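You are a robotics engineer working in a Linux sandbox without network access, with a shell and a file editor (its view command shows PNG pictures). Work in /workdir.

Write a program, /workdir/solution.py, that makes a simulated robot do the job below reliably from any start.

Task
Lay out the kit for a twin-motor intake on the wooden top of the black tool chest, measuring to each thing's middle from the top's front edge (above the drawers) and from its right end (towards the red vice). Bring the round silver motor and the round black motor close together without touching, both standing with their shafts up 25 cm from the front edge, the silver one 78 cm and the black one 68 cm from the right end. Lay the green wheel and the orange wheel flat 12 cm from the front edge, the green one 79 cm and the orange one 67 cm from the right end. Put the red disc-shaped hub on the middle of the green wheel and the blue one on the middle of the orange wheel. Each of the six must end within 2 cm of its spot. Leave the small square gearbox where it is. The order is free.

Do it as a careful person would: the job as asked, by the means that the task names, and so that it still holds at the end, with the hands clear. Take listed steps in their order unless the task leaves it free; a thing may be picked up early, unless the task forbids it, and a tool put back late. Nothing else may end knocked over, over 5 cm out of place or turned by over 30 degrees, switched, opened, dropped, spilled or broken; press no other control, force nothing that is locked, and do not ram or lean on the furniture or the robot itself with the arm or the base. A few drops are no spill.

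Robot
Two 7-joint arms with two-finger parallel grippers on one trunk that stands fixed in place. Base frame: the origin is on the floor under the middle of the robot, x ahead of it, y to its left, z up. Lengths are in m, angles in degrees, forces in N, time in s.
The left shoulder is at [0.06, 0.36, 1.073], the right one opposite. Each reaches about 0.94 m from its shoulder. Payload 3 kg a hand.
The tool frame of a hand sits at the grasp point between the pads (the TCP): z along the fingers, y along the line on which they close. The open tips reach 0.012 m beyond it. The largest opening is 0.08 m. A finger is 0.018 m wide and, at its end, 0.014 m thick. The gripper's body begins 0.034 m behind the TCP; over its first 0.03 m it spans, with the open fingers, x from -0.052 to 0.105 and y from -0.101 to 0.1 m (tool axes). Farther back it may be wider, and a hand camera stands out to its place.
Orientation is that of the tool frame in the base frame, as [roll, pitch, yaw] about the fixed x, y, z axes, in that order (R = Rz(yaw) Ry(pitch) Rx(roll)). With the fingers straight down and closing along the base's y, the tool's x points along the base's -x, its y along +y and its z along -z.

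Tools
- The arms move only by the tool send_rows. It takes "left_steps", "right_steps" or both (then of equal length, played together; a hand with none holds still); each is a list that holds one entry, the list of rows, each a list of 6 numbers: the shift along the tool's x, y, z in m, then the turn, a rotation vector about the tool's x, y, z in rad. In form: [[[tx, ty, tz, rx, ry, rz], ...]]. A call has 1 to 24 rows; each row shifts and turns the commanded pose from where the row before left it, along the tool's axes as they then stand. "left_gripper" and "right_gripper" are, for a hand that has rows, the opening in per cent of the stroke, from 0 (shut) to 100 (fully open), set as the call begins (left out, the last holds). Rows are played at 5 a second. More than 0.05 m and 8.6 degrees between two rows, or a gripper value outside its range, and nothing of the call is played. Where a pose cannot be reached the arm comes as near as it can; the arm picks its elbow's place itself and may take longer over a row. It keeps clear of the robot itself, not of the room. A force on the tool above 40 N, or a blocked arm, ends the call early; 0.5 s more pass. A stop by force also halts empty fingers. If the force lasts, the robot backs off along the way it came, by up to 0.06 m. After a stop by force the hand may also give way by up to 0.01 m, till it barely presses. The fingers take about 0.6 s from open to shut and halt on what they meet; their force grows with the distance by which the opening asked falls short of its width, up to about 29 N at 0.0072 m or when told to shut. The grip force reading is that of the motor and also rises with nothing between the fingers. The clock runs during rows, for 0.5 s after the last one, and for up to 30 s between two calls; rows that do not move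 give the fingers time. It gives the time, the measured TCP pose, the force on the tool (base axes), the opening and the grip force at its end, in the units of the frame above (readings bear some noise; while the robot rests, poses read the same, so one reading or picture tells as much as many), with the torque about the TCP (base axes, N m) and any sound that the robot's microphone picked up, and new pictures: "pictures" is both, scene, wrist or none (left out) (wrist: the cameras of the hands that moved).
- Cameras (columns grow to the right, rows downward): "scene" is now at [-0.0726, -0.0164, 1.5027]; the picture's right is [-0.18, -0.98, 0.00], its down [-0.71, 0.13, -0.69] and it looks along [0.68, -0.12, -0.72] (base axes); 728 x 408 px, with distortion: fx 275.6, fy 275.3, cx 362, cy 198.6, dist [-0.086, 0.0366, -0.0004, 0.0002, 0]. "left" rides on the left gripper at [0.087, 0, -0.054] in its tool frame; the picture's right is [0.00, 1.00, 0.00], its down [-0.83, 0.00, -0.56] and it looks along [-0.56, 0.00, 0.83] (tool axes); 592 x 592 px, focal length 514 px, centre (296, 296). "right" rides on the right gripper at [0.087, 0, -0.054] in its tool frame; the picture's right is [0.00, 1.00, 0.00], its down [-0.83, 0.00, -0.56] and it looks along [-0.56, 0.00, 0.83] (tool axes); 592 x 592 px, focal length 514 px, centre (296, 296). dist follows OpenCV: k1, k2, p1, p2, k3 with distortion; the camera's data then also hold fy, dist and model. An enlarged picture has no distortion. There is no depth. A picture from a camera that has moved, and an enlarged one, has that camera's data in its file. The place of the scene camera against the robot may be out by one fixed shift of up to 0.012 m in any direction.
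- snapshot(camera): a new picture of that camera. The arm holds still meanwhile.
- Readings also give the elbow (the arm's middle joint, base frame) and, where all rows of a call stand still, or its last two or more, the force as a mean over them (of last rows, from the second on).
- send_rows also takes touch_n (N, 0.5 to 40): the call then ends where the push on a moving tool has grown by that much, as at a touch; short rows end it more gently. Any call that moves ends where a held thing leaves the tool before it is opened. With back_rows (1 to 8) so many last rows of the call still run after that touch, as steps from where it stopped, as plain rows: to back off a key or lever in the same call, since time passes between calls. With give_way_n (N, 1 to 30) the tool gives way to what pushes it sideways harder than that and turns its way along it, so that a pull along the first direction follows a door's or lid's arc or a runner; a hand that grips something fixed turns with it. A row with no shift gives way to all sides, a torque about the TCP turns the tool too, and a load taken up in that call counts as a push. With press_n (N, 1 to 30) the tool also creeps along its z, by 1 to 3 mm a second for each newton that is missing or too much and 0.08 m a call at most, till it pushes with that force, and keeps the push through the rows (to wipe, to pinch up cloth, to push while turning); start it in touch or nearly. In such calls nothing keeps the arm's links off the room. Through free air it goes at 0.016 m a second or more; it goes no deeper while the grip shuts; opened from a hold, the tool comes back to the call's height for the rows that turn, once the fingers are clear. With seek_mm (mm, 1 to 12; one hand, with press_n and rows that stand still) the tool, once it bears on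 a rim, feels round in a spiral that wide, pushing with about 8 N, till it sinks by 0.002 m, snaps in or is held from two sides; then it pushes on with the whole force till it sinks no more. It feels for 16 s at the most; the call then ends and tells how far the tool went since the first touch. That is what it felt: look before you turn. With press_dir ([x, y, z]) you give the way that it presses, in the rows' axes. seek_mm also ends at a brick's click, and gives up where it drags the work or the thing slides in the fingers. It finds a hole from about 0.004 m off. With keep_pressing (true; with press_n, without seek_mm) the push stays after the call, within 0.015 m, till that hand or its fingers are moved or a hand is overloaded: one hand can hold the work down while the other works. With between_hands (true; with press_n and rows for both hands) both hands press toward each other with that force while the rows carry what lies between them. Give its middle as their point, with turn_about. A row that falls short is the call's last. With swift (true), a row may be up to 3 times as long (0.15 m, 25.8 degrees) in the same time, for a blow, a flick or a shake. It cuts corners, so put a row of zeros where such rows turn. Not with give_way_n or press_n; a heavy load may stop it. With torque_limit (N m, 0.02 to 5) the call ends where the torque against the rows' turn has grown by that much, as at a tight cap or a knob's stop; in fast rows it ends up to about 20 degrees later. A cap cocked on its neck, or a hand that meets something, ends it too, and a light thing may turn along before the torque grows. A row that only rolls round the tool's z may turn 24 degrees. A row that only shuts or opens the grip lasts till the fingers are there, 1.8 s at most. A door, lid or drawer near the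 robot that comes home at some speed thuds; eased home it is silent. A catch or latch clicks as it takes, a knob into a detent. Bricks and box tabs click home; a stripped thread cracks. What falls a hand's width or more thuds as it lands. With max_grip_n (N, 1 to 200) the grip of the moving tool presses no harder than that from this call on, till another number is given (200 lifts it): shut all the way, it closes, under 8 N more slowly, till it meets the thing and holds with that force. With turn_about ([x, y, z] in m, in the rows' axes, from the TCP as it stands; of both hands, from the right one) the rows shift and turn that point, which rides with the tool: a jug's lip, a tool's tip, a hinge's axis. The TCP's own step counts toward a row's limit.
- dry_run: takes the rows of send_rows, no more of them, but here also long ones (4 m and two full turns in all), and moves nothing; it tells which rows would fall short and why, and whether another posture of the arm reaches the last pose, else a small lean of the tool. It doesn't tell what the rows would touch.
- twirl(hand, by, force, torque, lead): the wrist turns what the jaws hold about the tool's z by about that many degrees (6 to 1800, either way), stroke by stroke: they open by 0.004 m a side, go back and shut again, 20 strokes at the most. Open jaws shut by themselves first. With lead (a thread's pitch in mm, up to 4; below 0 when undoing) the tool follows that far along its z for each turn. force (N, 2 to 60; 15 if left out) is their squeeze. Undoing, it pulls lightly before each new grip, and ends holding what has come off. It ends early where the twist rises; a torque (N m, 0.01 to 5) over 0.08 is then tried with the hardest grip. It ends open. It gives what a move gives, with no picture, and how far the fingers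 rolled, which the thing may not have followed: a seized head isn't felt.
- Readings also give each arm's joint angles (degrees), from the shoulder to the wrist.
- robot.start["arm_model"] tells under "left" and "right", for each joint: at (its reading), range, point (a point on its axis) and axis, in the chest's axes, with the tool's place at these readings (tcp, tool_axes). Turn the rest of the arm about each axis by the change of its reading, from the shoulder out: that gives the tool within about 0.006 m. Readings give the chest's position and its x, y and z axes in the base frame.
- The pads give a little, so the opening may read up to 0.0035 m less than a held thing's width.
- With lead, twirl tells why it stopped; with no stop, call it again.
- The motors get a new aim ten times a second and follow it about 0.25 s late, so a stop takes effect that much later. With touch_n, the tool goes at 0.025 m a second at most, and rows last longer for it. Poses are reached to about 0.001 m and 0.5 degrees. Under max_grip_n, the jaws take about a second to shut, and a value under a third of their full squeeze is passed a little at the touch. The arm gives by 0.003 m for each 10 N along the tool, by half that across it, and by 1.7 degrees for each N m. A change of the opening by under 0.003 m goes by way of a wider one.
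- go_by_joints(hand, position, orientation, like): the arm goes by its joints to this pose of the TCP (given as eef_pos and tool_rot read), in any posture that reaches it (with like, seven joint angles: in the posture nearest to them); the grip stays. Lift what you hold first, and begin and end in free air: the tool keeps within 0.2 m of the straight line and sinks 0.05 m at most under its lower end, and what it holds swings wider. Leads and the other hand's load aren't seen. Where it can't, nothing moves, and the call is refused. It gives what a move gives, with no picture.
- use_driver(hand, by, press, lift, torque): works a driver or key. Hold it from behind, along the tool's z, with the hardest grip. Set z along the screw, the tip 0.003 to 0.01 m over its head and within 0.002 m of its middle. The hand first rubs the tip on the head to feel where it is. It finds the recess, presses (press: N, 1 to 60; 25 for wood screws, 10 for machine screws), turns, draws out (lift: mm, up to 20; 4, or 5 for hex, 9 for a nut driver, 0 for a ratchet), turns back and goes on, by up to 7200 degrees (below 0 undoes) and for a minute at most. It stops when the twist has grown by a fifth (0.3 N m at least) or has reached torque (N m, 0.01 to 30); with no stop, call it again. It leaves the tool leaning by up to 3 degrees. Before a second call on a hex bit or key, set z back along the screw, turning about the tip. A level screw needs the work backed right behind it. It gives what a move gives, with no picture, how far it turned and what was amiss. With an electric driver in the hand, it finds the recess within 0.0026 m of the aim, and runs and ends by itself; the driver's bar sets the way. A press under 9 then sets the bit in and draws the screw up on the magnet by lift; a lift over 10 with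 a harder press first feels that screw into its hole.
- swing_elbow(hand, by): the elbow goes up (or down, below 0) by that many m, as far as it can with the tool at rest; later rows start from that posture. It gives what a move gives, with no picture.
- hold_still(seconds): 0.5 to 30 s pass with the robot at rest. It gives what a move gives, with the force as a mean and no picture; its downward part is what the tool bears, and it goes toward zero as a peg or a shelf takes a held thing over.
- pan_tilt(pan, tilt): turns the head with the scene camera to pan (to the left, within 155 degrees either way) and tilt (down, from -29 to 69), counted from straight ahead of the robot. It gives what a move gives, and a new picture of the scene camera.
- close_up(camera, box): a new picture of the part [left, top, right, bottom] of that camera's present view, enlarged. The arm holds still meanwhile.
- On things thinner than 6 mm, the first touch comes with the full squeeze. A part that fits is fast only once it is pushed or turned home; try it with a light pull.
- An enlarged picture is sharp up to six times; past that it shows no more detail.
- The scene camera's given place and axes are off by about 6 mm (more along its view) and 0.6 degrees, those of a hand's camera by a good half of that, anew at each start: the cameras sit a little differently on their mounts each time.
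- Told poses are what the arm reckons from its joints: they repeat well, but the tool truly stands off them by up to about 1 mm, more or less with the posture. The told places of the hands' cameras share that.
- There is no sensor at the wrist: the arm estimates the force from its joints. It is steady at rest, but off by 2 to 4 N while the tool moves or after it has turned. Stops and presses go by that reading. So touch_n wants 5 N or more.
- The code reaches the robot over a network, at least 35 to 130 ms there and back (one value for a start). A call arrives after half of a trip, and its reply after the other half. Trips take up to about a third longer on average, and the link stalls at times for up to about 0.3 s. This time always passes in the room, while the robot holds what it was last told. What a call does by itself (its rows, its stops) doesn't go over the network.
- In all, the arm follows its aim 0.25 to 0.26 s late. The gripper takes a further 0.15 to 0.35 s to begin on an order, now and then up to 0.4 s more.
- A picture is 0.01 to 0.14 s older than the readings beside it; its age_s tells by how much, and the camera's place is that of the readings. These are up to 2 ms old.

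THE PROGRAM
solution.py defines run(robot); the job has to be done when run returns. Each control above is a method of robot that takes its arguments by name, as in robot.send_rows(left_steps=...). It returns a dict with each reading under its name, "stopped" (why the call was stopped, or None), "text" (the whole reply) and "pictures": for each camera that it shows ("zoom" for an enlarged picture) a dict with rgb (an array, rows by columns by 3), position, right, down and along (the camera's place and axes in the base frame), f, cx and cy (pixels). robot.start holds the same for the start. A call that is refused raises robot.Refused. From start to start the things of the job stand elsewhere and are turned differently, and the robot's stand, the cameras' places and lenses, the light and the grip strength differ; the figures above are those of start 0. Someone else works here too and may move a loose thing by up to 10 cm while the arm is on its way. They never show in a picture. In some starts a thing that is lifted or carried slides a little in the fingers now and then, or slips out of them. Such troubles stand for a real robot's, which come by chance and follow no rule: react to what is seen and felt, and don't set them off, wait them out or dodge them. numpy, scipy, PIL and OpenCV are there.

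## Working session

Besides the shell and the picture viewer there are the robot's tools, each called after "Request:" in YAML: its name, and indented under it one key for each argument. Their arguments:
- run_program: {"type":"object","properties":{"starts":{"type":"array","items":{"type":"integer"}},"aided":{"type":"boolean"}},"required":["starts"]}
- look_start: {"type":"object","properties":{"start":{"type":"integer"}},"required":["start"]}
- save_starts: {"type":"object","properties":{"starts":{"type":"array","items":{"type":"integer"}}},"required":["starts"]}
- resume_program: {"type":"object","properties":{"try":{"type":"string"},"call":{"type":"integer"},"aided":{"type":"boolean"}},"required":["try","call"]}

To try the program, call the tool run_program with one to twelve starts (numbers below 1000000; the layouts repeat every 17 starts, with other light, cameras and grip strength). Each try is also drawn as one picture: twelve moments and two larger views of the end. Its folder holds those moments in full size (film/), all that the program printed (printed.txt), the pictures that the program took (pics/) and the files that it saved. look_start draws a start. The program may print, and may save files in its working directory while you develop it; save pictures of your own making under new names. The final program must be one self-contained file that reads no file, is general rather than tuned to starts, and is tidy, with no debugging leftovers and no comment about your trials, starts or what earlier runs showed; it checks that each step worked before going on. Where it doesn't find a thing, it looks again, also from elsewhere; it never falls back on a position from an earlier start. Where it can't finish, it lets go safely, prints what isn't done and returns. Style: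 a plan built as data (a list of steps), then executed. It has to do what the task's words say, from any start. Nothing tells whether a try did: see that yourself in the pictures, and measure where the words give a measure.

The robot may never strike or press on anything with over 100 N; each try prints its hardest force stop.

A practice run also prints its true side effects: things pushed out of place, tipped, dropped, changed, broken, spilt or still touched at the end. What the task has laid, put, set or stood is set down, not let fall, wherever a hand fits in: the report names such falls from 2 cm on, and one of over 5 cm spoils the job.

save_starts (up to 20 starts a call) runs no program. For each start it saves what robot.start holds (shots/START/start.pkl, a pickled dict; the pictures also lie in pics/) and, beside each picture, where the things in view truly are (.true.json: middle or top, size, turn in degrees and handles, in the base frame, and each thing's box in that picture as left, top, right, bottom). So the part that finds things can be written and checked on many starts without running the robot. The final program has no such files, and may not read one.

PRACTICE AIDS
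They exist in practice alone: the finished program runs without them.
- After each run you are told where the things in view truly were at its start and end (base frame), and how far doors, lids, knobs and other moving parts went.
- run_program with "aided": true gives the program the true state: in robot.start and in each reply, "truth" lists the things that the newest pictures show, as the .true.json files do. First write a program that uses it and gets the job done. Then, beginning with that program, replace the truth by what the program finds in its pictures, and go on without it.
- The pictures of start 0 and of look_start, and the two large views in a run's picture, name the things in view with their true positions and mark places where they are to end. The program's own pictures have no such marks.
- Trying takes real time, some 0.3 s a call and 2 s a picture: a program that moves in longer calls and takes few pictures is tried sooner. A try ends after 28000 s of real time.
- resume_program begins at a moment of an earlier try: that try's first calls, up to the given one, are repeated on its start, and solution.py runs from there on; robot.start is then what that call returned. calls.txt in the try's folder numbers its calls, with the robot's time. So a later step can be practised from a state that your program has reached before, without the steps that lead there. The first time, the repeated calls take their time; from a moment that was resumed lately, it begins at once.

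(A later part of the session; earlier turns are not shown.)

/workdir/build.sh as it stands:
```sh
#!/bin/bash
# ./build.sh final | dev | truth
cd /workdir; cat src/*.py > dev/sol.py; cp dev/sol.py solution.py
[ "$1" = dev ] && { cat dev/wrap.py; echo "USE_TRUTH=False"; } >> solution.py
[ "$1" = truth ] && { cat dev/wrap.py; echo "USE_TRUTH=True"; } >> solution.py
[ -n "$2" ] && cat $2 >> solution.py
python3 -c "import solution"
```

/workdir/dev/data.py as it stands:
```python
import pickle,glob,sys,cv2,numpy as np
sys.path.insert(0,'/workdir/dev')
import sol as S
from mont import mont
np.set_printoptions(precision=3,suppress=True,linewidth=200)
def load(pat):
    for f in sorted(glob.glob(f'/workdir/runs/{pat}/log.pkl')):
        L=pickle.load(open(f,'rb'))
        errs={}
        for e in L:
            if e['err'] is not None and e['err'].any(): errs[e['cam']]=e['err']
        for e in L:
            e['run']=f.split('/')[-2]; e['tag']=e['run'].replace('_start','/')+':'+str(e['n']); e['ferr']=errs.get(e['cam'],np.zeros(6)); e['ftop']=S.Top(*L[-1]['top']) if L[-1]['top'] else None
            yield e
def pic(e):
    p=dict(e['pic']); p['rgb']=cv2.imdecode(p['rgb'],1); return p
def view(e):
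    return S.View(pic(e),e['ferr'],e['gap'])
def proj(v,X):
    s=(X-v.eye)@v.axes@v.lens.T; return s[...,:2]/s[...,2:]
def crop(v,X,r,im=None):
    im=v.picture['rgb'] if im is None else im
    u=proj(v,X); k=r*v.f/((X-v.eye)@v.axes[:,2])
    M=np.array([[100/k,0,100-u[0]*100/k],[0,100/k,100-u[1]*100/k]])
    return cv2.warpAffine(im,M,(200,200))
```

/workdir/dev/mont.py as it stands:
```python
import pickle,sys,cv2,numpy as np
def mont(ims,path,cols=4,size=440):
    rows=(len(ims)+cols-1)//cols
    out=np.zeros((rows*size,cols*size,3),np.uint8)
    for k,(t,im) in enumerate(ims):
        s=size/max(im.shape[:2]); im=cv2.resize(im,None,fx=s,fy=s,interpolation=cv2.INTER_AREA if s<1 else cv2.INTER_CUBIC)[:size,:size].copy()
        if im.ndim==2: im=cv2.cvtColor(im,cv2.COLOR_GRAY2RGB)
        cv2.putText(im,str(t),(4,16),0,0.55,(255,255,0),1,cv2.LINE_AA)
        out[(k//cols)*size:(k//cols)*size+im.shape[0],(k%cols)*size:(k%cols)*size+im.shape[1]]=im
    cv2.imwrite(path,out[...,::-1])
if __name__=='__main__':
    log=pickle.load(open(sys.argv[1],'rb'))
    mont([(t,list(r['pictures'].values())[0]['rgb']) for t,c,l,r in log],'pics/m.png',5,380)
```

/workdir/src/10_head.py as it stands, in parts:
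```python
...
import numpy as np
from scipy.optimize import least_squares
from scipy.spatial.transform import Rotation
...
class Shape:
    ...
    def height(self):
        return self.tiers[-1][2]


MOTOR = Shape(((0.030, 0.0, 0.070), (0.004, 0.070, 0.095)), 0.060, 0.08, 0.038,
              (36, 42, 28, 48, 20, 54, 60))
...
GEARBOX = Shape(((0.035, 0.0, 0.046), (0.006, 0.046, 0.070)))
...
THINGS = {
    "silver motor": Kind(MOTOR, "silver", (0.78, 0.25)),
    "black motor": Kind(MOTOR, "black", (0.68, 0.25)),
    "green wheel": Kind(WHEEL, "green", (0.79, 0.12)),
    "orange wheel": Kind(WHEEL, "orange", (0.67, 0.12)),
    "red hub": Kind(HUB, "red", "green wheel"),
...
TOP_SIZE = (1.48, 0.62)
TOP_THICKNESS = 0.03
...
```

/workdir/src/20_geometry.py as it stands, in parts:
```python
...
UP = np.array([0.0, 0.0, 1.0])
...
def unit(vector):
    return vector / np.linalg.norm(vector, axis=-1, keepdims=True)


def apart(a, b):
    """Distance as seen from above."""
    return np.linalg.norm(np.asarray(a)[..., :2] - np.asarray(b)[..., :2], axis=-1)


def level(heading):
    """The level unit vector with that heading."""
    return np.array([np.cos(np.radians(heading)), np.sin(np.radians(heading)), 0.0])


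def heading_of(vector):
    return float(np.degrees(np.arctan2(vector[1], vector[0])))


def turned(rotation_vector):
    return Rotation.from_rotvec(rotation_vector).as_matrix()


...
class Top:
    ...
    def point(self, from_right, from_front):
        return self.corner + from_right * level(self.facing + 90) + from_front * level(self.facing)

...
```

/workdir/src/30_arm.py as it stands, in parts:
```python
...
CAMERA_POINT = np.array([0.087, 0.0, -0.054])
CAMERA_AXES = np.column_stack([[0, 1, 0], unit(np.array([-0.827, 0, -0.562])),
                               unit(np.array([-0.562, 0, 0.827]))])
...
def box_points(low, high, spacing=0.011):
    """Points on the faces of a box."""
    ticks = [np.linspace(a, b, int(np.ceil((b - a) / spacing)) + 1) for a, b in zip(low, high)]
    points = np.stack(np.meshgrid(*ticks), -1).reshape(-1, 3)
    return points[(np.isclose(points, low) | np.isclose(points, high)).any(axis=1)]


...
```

View /workdir/pics/m.png

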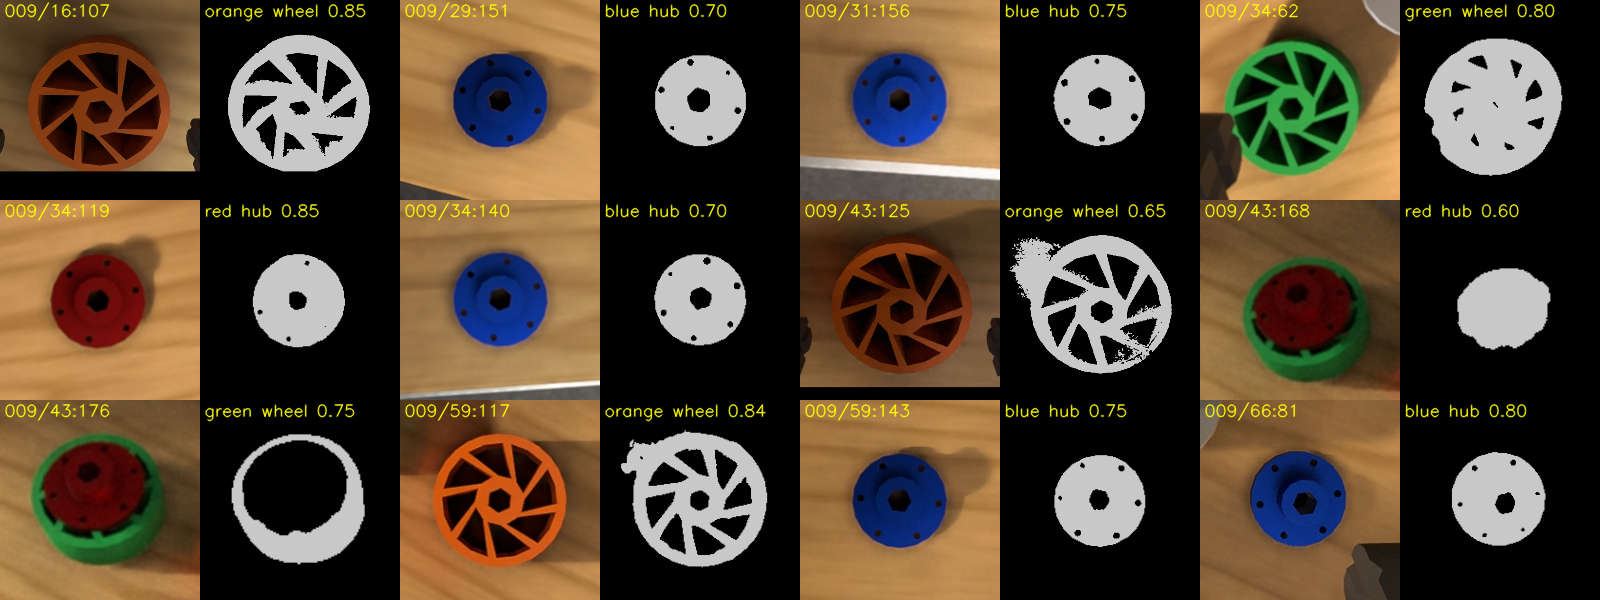

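```bash
cd /workdir; python3 - <<'E'
import sys; sys.path.insert(0,'dev')
from data import *
ims=[];cnt={}
for e in load('009*'):
    if e['run'][9:] not in('1','6','16','29','34','43','59','63','66'): continue
    kind='survey' if 'survey' in e['chain'] else 'locate' if 'locate' in e['chain'] else 'approach' if 'approach' in e['chain'] else None
    if not kind: continue
    v=view(e)
    for n in ('silver motor','black motor','gearbox'):
        if n=='gearbox' and kind!='survey' or n not in e['truth']: continue
        if kind=='approach' and n!='silver motor': continue
        T=e['truth'][n][:3]+[0,0,0.05]
        k=(e['run'],kind,n)
        if np.abs(proj(v,T)-296).max()<(270 if n=='gearbox' else 200) and k not in cnt:
            cnt[k]=1
            g=np.clip((v.blue-v.red+0.3)*230,0,255).astype(np.uint8)
            ims+=[(e['tag'][4:],crop(v,T,0.065)),('',crop(v,T,0.065,g))]
mont(ims,'pics/m.png',12,150)
E
```

```text
(no output)
```

View /workdir/pics/m.png

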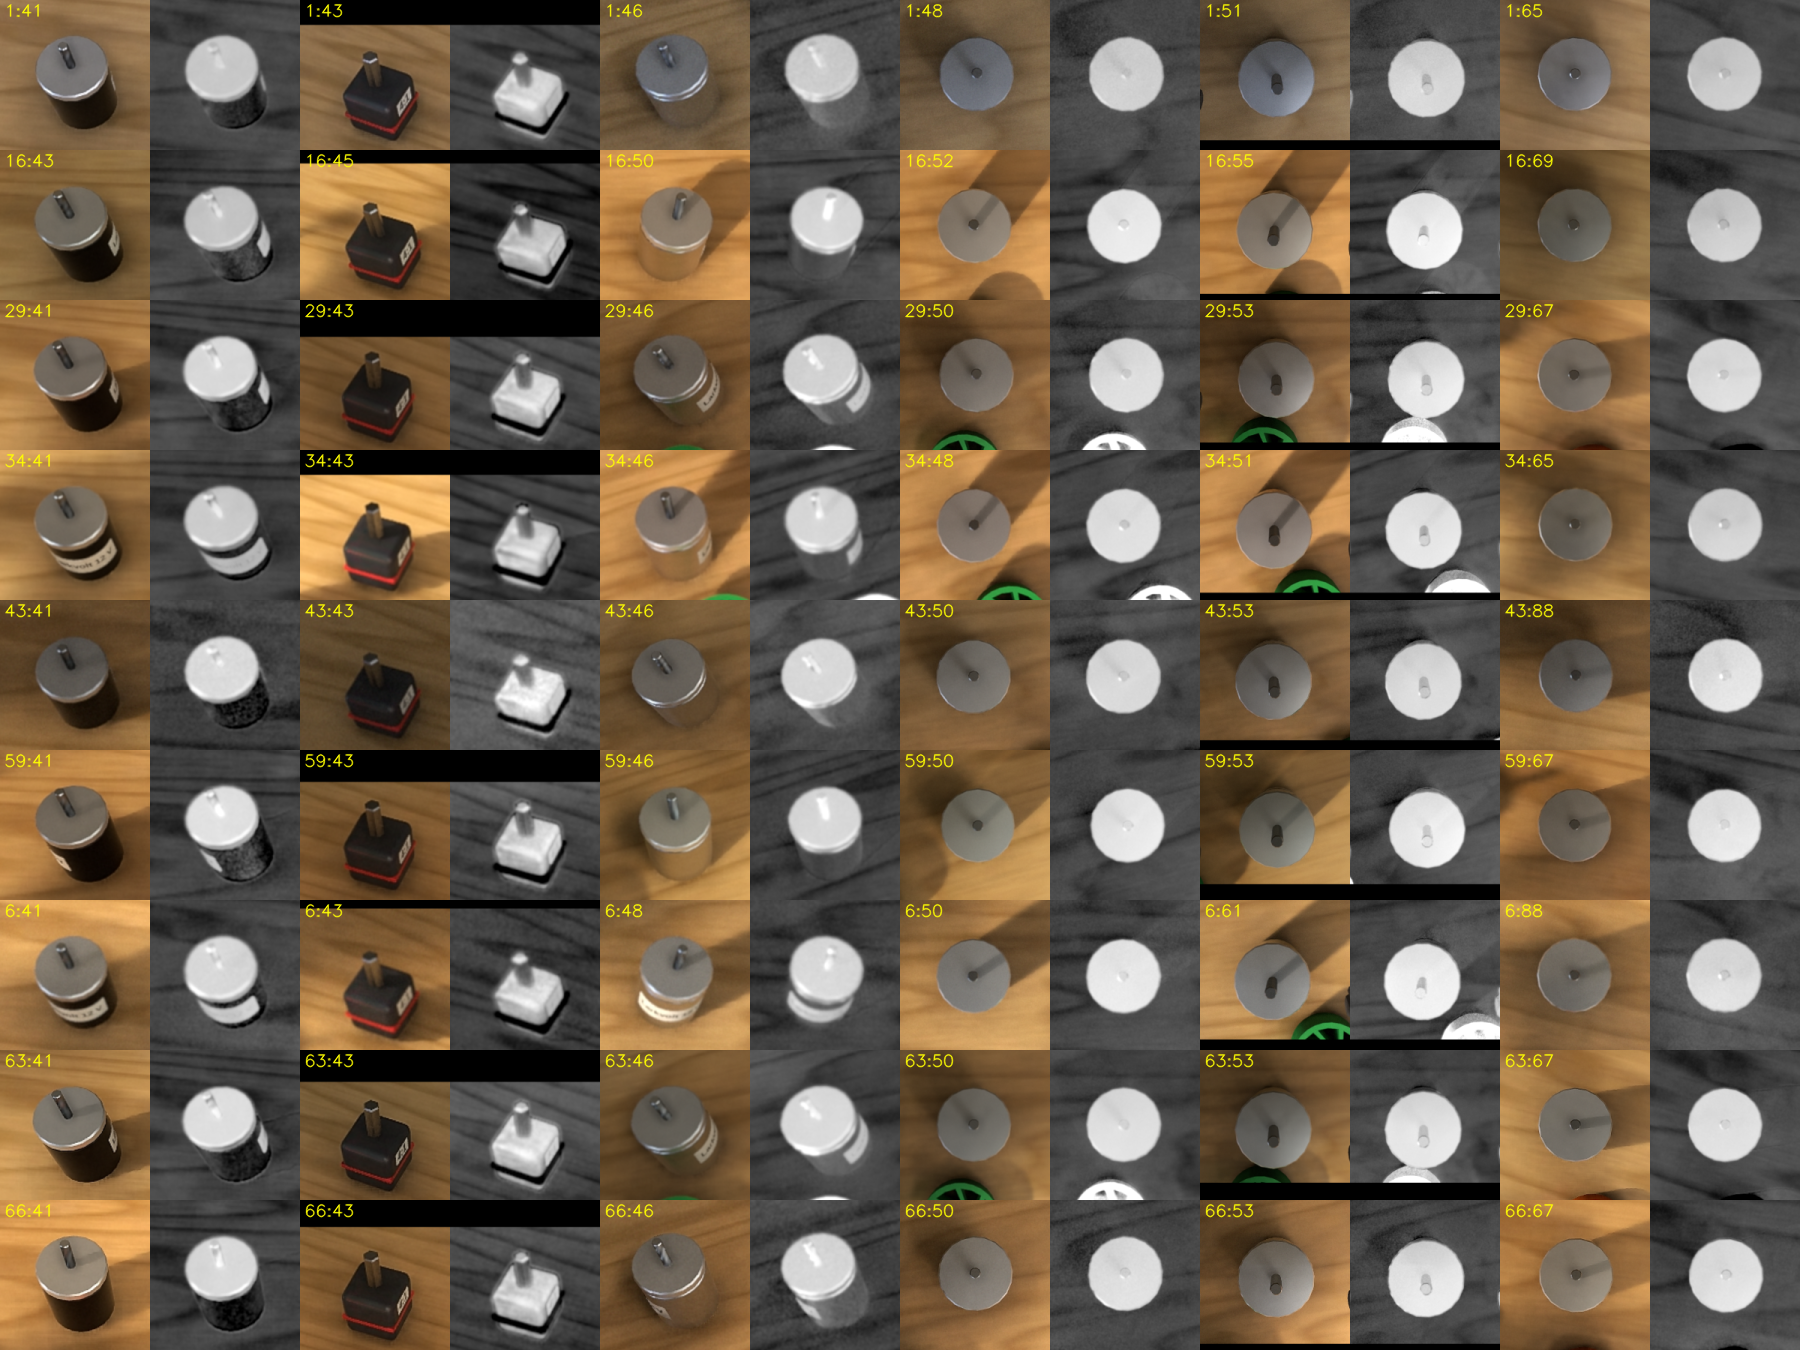

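```bash
cd /workdir; cat > src/40_sight.py <<'E'
# ---------------------------------------------------------------- pictures

# share: how much of the thing's outline was seen; rays: through it, in the camera's axes
Sighting = namedtuple("Sighting", "foot share rays")

# The channel in which a colour outshines the wood, and the one in which it falls behind.
CHANNELS = {"green": (1, 0), "orange": (0, 2), "red": (0, 1), "blue": (2, 0), "grey": (2, 0)}
USUAL_WOOD = np.array([0.27, -0.46, 4.8], np.float32)
SPOKES = np.array([level(heading) for heading in range(0, 360, 4)])


class View:
    """A picture with its camera. Colours are log ratios, taken against those of the wood."""

    def __init__(self, picture, error=np.zeros(6), finger_gap=None):
        self.picture = picture
        self.eye, self.axes = self.placed(error)
        self.f = picture["f"]
        self.lens = np.array([[self.f, 0, picture["cx"] - 0.5],
                              [0, picture.get("fy", self.f), picture["cy"] - 0.5], [0, 0, 1]])
        self.distortion = np.array(picture.get("dist", np.zeros(5)), float)
        rgb = cv2.GaussianBlur(picture["rgb"].astype(np.float32), (0, 0), 0.9) + 6
        tone = np.log(np.dstack([rgb[..., 0] / rgb[..., 1], rgb[..., 2] / rgb[..., 1], rgb[..., 1]]))
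        wooden = (np.abs(tone - USUAL_WOOD) < [0.2, 0.22, 0.9]).all(axis=2)
        wood = np.median(tone[wooden], axis=0) if wooden.mean() > 0.02 else USUAL_WOOD
        self.red, self.blue, self.light = cv2.split(tone - wood)
        self.balanced = rgb / np.exp(wood[2] + np.array([wood[0], 0, wood[1]], np.float32))
        self.free = self.unhidden(finger_gap)

    def placed(self, error):
        """The camera's place and axes, put right by its error (a shift and a turn)."""
        axes = np.column_stack([self.picture[key] for key in ("right", "down", "along")])
        return self.picture["position"] + axes @ error[:3], axes @ turned(error[3:])

    def unhidden(self, finger_gap):
        """The pixels that lie clear of the picture's border and of the hand's own fingers."""
        free = np.zeros(self.light.shape, np.uint8)
        free[3:-3, 3:-3] = 1
        if finger_gap is not None:
            finger = box_points((-0.013, finger_gap / 2 - 0.005, -0.034),
                                (0.014, finger_gap / 2 + 0.03, 0.016), 1)
            for side in (1, -1):
                seen = (finger * [1, side, 1] - CAMERA_POINT) @ CAMERA_AXES @ self.lens.T
                corners = (seen[:, :2] / seen[:, 2:]).astype(np.int32)
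                cv2.fillConvexPoly(free, cv2.convexHull(corners), 0)
        return free.astype(bool)

    def mask(self, colour):
        red, blue, light = self.red, self.blue, self.light
        return {
            "wood": lambda: (np.abs(red) < 0.14) & (np.abs(blue + 0.03) < 0.18) & (light > -1.1),
            "grey": lambda: (blue - red > 0.3) & (np.abs(red + 0.22) < 0.22) & (blue < 0.7)
                            & (blue > 0.15),
            "green": lambda: (red < -0.55) & (blue < 0.3),
            "orange": lambda: (red > 0.25) & (blue < -0.1) & (red - blue > 0.6),
            "red": lambda: (red > 0.7) & (blue > 0.02),
            "blue": lambda: (red < -0.45) & (blue > 0.65),
        }[colour]().astype(np.uint8)

    def strength(self, colour):
        """How much of the colour each pixel has: none on wood, be it lit or in shadow."""
        more, less = CHANNELS[colour]
        return self.balanced[..., more] - self.balanced[..., less]

    def rays(self, pixels):
        """The directions in the room through these pixels."""
        pixels = np.asarray(pixels, float).reshape(-1, 1, 2)
        flat = cv2.undistortPoints(pixels, self.lens, self.distortion)[:, 0]
        return np.column_stack([flat, np.ones(len(flat))]) @ self.axes.T

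    def onto(self, pixels, z):
        """Where the pixels lie on the level plane at that height."""
        rays = self.rays(pixels)
        return self.eye + rays * (z - self.eye[2]) / np.minimum(rays[:, 2:], -1e-3)

    def sample(self, image, points):
        """What an image of this view holds at a grid of points in the room; NaN where hidden."""
        seen = (points - self.eye) @ self.axes @ self.lens.T
        pixels = np.clip(seen[..., :2] / np.maximum(seen[..., 2:], 1e-3), -9, 9999)
        shown = np.where(self.free, image, np.nan).astype(np.float32)
        return cv2.remap(shown, pixels.astype(np.float32), None, cv2.INTER_LINEAR,
                         borderMode=cv2.BORDER_REPLICATE)

    def outlines(self, mask, most):
        """The unhidden outline pixels of the largest patches of a mask."""
        contours = cv2.findContours(mask, cv2.RETR_EXTERNAL, cv2.CHAIN_APPROX_NONE)[0]
        contours = sorted(contours, key=lambda contour: -cv2.contourArea(cv2.convexHull(contour)))
        largest = [contour[:, 0] for contour in contours[:most]]
        unhidden = [pixels[self.free[pixels[:, 1], pixels[:, 0]]] for pixels in largest]
        return [pixels for pixels in unhidden if len(pixels) >= 20]


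def misses(eye, rays, tier, foot):
    """By how much each ray passes outside a cylinder of a thing at foot (one place, or many)."""
    radius, low, high = tier
    slope = rays[:, :2] / rays[:, 2:]
    foot = np.asarray(foot)[..., None, :]
    at_foot = eye[:2] + slope * (foot[..., 2:] - eye[2]) - foot[..., :2]
    nearest = np.clip(-(at_foot * slope).sum(-1) / ((slope ** 2).sum(-1) + 1e-12), low, high)
    return np.linalg.norm(at_foot + slope * nearest[..., None], axis=-1) - radius


def guess_foot(view, outline, tier, z=None):
    """Where a cylinder with this outline stands at height z; without z its size tells how far."""
    radius, low, high = tier
    rays = unit(view.rays(outline[::1 + len(outline) // 120]))
    middle = unit(rays.mean(axis=0))
    if rays[:, 2].max() > -0.1:
        return None
    if z is None:
        distance = 2 * radius / np.linalg.norm(rays[:, None] - rays, axis=-1).max()
    else:
        distance = (z + (low + high) / 2 - view.eye[2]) / middle[2]
    ticks = np.linspace(-radius, radius, 25)
    trials = (view.eye + distance * middle - (low + high) / 2 * UP
              + np.stack(np.meshgrid(ticks, ticks, [0.0]), -1).reshape(-1, 3))
    return trials[np.minimum(np.abs(misses(view.eye, rays, tier, trials)), 0.005).sum(1).argmin()]


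def fit_rim(view, strength, tier, foot, free_height=False):
    """Fits a cylinder near foot to where the strength of its colour drops, all round it."""
    radius, low, high = tier
    free_axes = np.eye(3)[:3 if free_height else 2]
    for reach in (0.007, 0.004, 0.003):
        pixel = np.linalg.norm(foot - view.eye) / view.f
        rim = foot + radius * SPOKES
        rim[:, 2] += np.where(((rim - view.eye) * SPOKES).sum(axis=1) > 0, high, low)
        steps = np.arange(-reach - 0.003, reach + 0.003, 0.0001)
        profiles = view.sample(strength, rim[:, None] + steps[:, None] * SPOKES[:, None])
        shown = np.isfinite(profiles).all(axis=1)
        if shown.sum() < 20:
            return None
        smooth = gaussian_filter1d(profiles[shown], 5, axis=1)
        edge = 30 + np.gradient(smooth, axis=1)[:, 30:-30].argmin(axis=1)
        inside, outside = (smooth[np.arange(len(edge)), edge + by] for by in (-22, 22))
        sharp = (inside > 0.06) & (inside - outside > np.maximum(0.05, 0.4 * inside))
        if sharp.sum() < 20:
            return None
        rays = (rim[shown] + steps[edge, None] * SPOKES[shown])[sharp] - view.eye
        slack = max(0.001, 1.3 * pixel)
        fit = least_squares(lambda shift: misses(view.eye, rays, tier, foot + shift @ free_axes),
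                            np.zeros(len(free_axes)), loss="cauchy", f_scale=reach / 4,
                            x_scale=0.01, gtol=1e-12)
        foot = foot + fit.x @ free_axes
    fits = np.abs(fit.fun) < slack
    return Sighting(foot, fits.sum() / len(SPOKES), rays[fits] @ view.axes)


def find_coloured(view, name, z=None):
    """The best sighting of a wheel or hub that lies flat at height z (or at any), or None."""
    shape, colour, _ = THINGS[name]
    guesses = [guess_foot(view, outline, shape.tiers[0], z)
               for outline in view.outlines(view.mask(colour), 3)]
    fits = [fit_rim(view, view.strength(colour), shape.tiers[0], guess, z is None)
            for guess in guesses if guess is not None]
    return max((fit for fit in fits if fit and fit.share >= 0.5),
               key=lambda fit: fit.share, default=None)


def fit_camera(sightings, shape):
    """From (view, sighting) pairs of one part: the camera's error, the part's foot, the misfit."""
    usual = np.array([0.003, 0.003, 0.005, 0.006, 0.006, 0.006, 0.0003])

    def residuals(unknowns):
        error, swell, foot = unknowns[:6], unknowns[6], unknowns[7:]
        parts = [0.0001 * unknowns[:7] / usual]
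        for view, (_, _, rays) in sightings:
            eye, axes = view.placed(error)
            miss = misses(eye, rays @ axes.T, shape.tiers[0], foot)
            parts.append((miss - swell) / np.sqrt(len(rays)))
        return np.concatenate(parts)

    fit = least_squares(residuals, np.concatenate([np.zeros(7), sightings[0][1].foot]),
                        x_scale=0.001, gtol=1e-14)
    return fit.x[:6], fit.x[7:], np.linalg.norm(fit.fun) / np.sqrt(len(sightings))


def find_edge(view, z, outward, spread, slack=0.0015):
    """The straight edge of the wood at height z that faces within spread of the heading outward.

    Gives the points on it and the heading that it faces, or None.
    """
    wood = cv2.morphologyEx(cv2.medianBlur(view.mask("wood"), 5), cv2.MORPH_OPEN,
                            np.ones((5, 5), np.uint8))
    edges = []
    for outline in view.outlines(wood, 1):
        upper = view.onto(outline, z)
        lower = view.onto(outline, z - TOP_THICKNESS) + TOP_THICKNESS * UP
        for heading in np.arange(outward - spread, outward + spread, 0.25):
            side_shows = (upper - view.eye) @ level(heading) < 0
            points = np.where(side_shows[:, None], lower, upper)
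            out = points @ level(heading)
            edges.append((points[np.abs(out - np.sort(out)[-20]) < slack], heading))
    return max((edge for edge in edges if len(edge[0]) >= 100),
               key=lambda edge: len(edge[0]), default=None)


E
cat > src/45_motors.py <<'E'
def grey_discs(view, top, height, radius):
    """The feet of things that show a grey disc of about that radius at that height on the top."""
    cell = 0.002
    along, depth = np.meshgrid(*(np.arange(0, size, cell) for size in TOP_SIZE))
    feet = top.point(along[..., None], depth[..., None])
    grey = np.nan_to_num(2 * view.sample(view.mask("grey"), feet + height * UP) - 1)
    ticks = cell * np.arange(-20, 21)
    distance = np.hypot(*np.meshgrid(ticks, ticks))
    disc, ring = distance < radius, np.abs(distance - radius - 0.006) < 0.004
    score = cv2.filter2D(grey, -1, 0.7 * disc / disc.sum() - 0.3 * ring / ring.sum())
    found = []
    while len(found) < 5 and score.max() > 0.45:
        found.append(feet[np.unravel_index(score.argmax(), score.shape)])
        score[apart(feet, found[-1]) < 0.045] = 0
    return found


def disc_points(foot, height, radii):
    return foot + height * UP + np.array(radii)[:, None, None] * SPOKES


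def brightness(view, points, percentile=50):
    """How light the points are; NaN if most of them are hidden."""
    light = view.sample(view.light, points)
    return np.nanpercentile(light, percentile) if np.isfinite(light).mean() > 0.4 else np.nan


def has_red_band(view, foot):
    """Whether the thing at foot is dark and has the gearbox's red band."""
    band = view.sample(view.red > 0.35, disc_points(foot, 0.02, np.arange(0.018, 0.04, 0.001)))
    darker = (brightness(view, disc_points(foot, 0, (0.055, 0.065)), 40)
              - brightness(view, disc_points(foot, GEARBOX.tiers[0][2], (0.012, 0.017))))
    return (band > 0.5).any(axis=0).mean() > 0.15 and darker > 0.4


def motor_colour(view, foot):
    """The colour of a motor's side, or None if the view doesn't tell."""
    if apart(foot, view.eye) - MOTOR.radius < 0.2 * (view.eye[2] - foot[2]):
        return None
    facing = heading_of(view.eye - foot)
    side = np.array([[foot + MOTOR.radius * level(facing + turn) + z * UP
                      for turn in range(-50, 51, 5)] for z in np.arange(0.005, 0.052, 0.002)])
    darker = (brightness(view, disc_points(foot, MOTOR_CAP[2], (0.015, 0.022)), 30)
              - brightness(view, side, 25))
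    return "black" if darker > 0.9 else "silver" if darker < 0.6 else None


def find_motors(view, top):
    """Sightings of standing motors, by their grey end caps."""
    fits = [fit_rim(view, view.strength("grey"), MOTOR_CAP, foot)
            for foot in grey_discs(view, top, MOTOR_CAP[2] - 0.003, MOTOR.radius)]
    return [fit for fit in fits if fit and fit.share >= 0.55 and not has_red_band(view, fit.foot)]


def find_gearbox(view, top):
    return next((Sighting(foot, 1.0, None)
                 for foot in grey_discs(view, top, GEARBOX.tiers[0][2] - 0.01, 0.027)
                 if has_red_band(view, foot)), None)


E
sed -i 's/^from scipy.optimize/from scipy.ndimage import gaussian_filter1d\nfrom scipy.optimize/; s/^GEARBOX = \(.*\)/GEARBOX = \1\nMOTOR_CAP = (0.030, 0.058, 0.065)/' src/10_head.py
./build.sh truth; python3 - <<'E'
import sys; sys.path.insert(0,'dev')
from data import *
from scipy.optimize import least_squares
D=[]
for e in load('009*'):
    if 'calib' in e['chain'] or e['cam'] not in('left','right') or 'edges' in e['chain'] or e['n']>95: continue
    v=view(e)
    for n in ('silver motor','black motor'):
        T=e['truth'][n][:3]
        if np.abs(proj(v,T)-296).max()<230:
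            s=S.fit_rim(v,v.strength('grey'),S.MOTOR_CAP,T,True)
            if s and s.share>0.6: D.append((v.eye,s.rays@v.axes.T,T,s))
print(len(D))
f=least_squares(lambda t:np.concatenate([S.misses(e,r,t,T) for e,r,T,s in D]),[0.03,0.058,0.065],loss='soft_l1',f_scale=0.001,x_scale=0.001); print(f.x*1000,np.std(f.fun))
E
```

```text
136
[29.759 62.112 64.812] 0.0012280533984155163
```

```bash
cd /workdir && cat build.sh && wc -l src/* && cat src/10_head.py src/20_geometry.py
```

```text
#!/bin/bash
# ./build.sh final | dev | truth
cd /workdir; cat src/*.py > dev/sol.py; cp dev/sol.py solution.py
[ "$1" = dev ] && { cat dev/wrap.py; echo "USE_TRUTH=False"; } >> solution.py
[ "$1" = truth ] && { cat dev/wrap.py; echo "USE_TRUTH=True"; } >> solution.py
[ -n "$2" ] && cat $2 >> solution.py
python3 -c "import solution" 
   87 src/10_head.py
   73 src/20_geometry.py
  163 src/30_arm.py
  197 src/40_sight.py
   60 src/45_motors.py
  429 src/50_job.py
 1009 total
"""Lays out the kit for a twin-motor intake on the wooden top of the tool chest.

The head camera finds the top roughly. The hand cameras, calibrated on a part of the kit,
measure its front edge, its right end and the things on it. Each part is then looked at,
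gripped, carried round the others, set down by touch and looked at again.

The hands work with the camera on the far side and the fingers tilted away from the robot:
that gives a longer reach and a view from straight above. Lengths are in m, angles in degrees.
"""
from collections import deque, namedtuple
from dataclasses import dataclass

import cv2
import numpy as np
from scipy.ndimage import gaussian_filter1d
from scipy.optimize import least_squares
from scipy.spatial.transform import Rotation


# ---------------------------------------------------------------- the job, as data

@dataclass(frozen=True)
class Shape:
    """A kind of thing, and how it is held."""
    tiers: tuple             # upright cylinders, as (radius, foot, head)
    width: float = 0.0       # where the fingers close on it
    opening: float = 0.08    # of the fingers as they come and go
    tip_height: float = 0.0  # of the fingers' lowest corner above its foot
    tilts: tuple = ()        # of the hand, the best first

    @property
    def radius(self):
        return self.tiers[0][0]

    @property
    def height(self):
        return self.tiers[-1][2]


MOTOR = Shape(((0.030, 0.0, 0.070), (0.004, 0.070, 0.095)), 0.060, 0.08, 0.038,
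              (36, 42, 28, 48, 20, 54, 60))
WHEEL = Shape(((0.038, 0.0, 0.025),), 0.076, 0.08, 0.002, (22, 30, 12, 38, 0))
HUB = Shape(((0.029, 0.0, 0.004), (0.0135, 0.004, 0.018)), 0.027, 0.05, 0.0055,
            (14, 22, 6, 30, 38, 0))
GEARBOX = Shape(((0.035, 0.0, 0.046), (0.006, 0.046, 0.070)))
MOTOR_CAP = (0.030, 0.058, 0.065)

# A spot is (from the right end, from the front edge), or the name of the part to lie on.
Kind = namedtuple("Kind", "shape colour spot")
THINGS = {
    "silver motor": Kind(MOTOR, "silver", (0.78, 0.25)),
    "black motor": Kind(MOTOR, "black", (0.68, 0.25)),
    "green wheel": Kind(WHEEL, "green", (0.79, 0.12)),
    "orange wheel": Kind(WHEEL, "orange", (0.67, 0.12)),
    "red hub": Kind(HUB, "red", "green wheel"),
    "blue hub": Kind(HUB, "blue", "orange wheel"),
    "gearbox": Kind(GEARBOX, "black", None),
}
KIT = [name for name, kind in THINGS.items() if kind.spot]
COLOURED = [name for name in KIT if THINGS[name].shape is not MOTOR]

Step = namedtuple("Step", "action subject", defaults=[None])


def build_plan():
    """The steps of the job; each action is a method of Job."""
    plan = [Step("find_top")]
    plan += [Step("park", side) for side in ("right", "left")]
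    plan += [Step("calibrate", side) for side in ("left", "right")]
    plan += [Step("measure_edges"), Step("survey")]
    plan += [Step("lay", name) for name in KIT]
    return plan + [Step("inspect")]


ALLOWED = 0.02         # how far from its spot a part may end
CLOSE_ENOUGH = 0.009   # a part seen farther off than this is laid again
CLEAR_HEIGHT = 0.14    # of the TCP over the top, where an empty hand passes over everything
CARRY_HEIGHT = 0.018   # of a carried part over what lies under it
TOUCH_N = 7
TOP_SIZE = (1.48, 0.62)
TOP_THICKNESS = 0.03


class Trouble(Exception):
    """A step didn't work out."""


# ---------------------------------------------------------------- geometry

UP = np.array([0.0, 0.0, 1.0])
Pose = namedtuple("Pose", "point axes")


def unit(vector):
    return vector / np.linalg.norm(vector, axis=-1, keepdims=True)


def apart(a, b):
    """Distance as seen from above."""
    return np.linalg.norm(np.asarray(a)[..., :2] - np.asarray(b)[..., :2], axis=-1)


def level(heading):
    """The level unit vector with that heading."""
    return np.array([np.cos(np.radians(heading)), np.sin(np.radians(heading)), 0.0])


def heading_of(vector):
    return float(np.degrees(np.arctan2(vector[1], vector[0])))


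def turned(rotation_vector):
    return Rotation.from_rotvec(rotation_vector).as_matrix()


def raised(pose, by):
    return Pose(pose.point + by * UP, pose.axes)


def blend(a, b, share):
    """The pose that lies that share of the way from a to b."""
    turn = Rotation.from_matrix(a.axes.T @ b.axes).as_rotvec()
    return Pose(a.point + share * (b.point - a.point), a.axes @ turned(share * turn))


def tool_axes(heading, tilt):
    """Fingers tilted from straight down towards the heading, the camera on that side."""
    sin, cos = np.sin(np.radians(tilt)), np.cos(np.radians(tilt))
    x, z = cos * level(heading) + sin * UP, sin * level(heading) - cos * UP
    return np.column_stack([x, np.cross(z, x), z])


def tip_drop(axes):
    """How far the fingers' lowest corner lies under the TCP."""
    return 0.012 * abs(axes[2, 2]) + 0.009 * abs(axes[2, 0])


@dataclass
class Top:
    """The wooden top: its front right corner and the heading from its front to its back."""
    corner: np.ndarray
    facing: float

    @property
    def z(self):
        return self.corner[2]

    def point(self, from_right, from_front):
        return self.corner + from_right * level(self.facing + 90) + from_front * level(self.facing)

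    def measure(self, points):
        offset = points - self.corner
        return offset @ level(self.facing + 90), offset @ level(self.facing)

    def holds(self, points, margin):
        along, depth = self.measure(points)
        return ((margin < along) & (along < TOP_SIZE[0] - margin)
                & (margin < depth) & (depth < TOP_SIZE[1] - margin))
```

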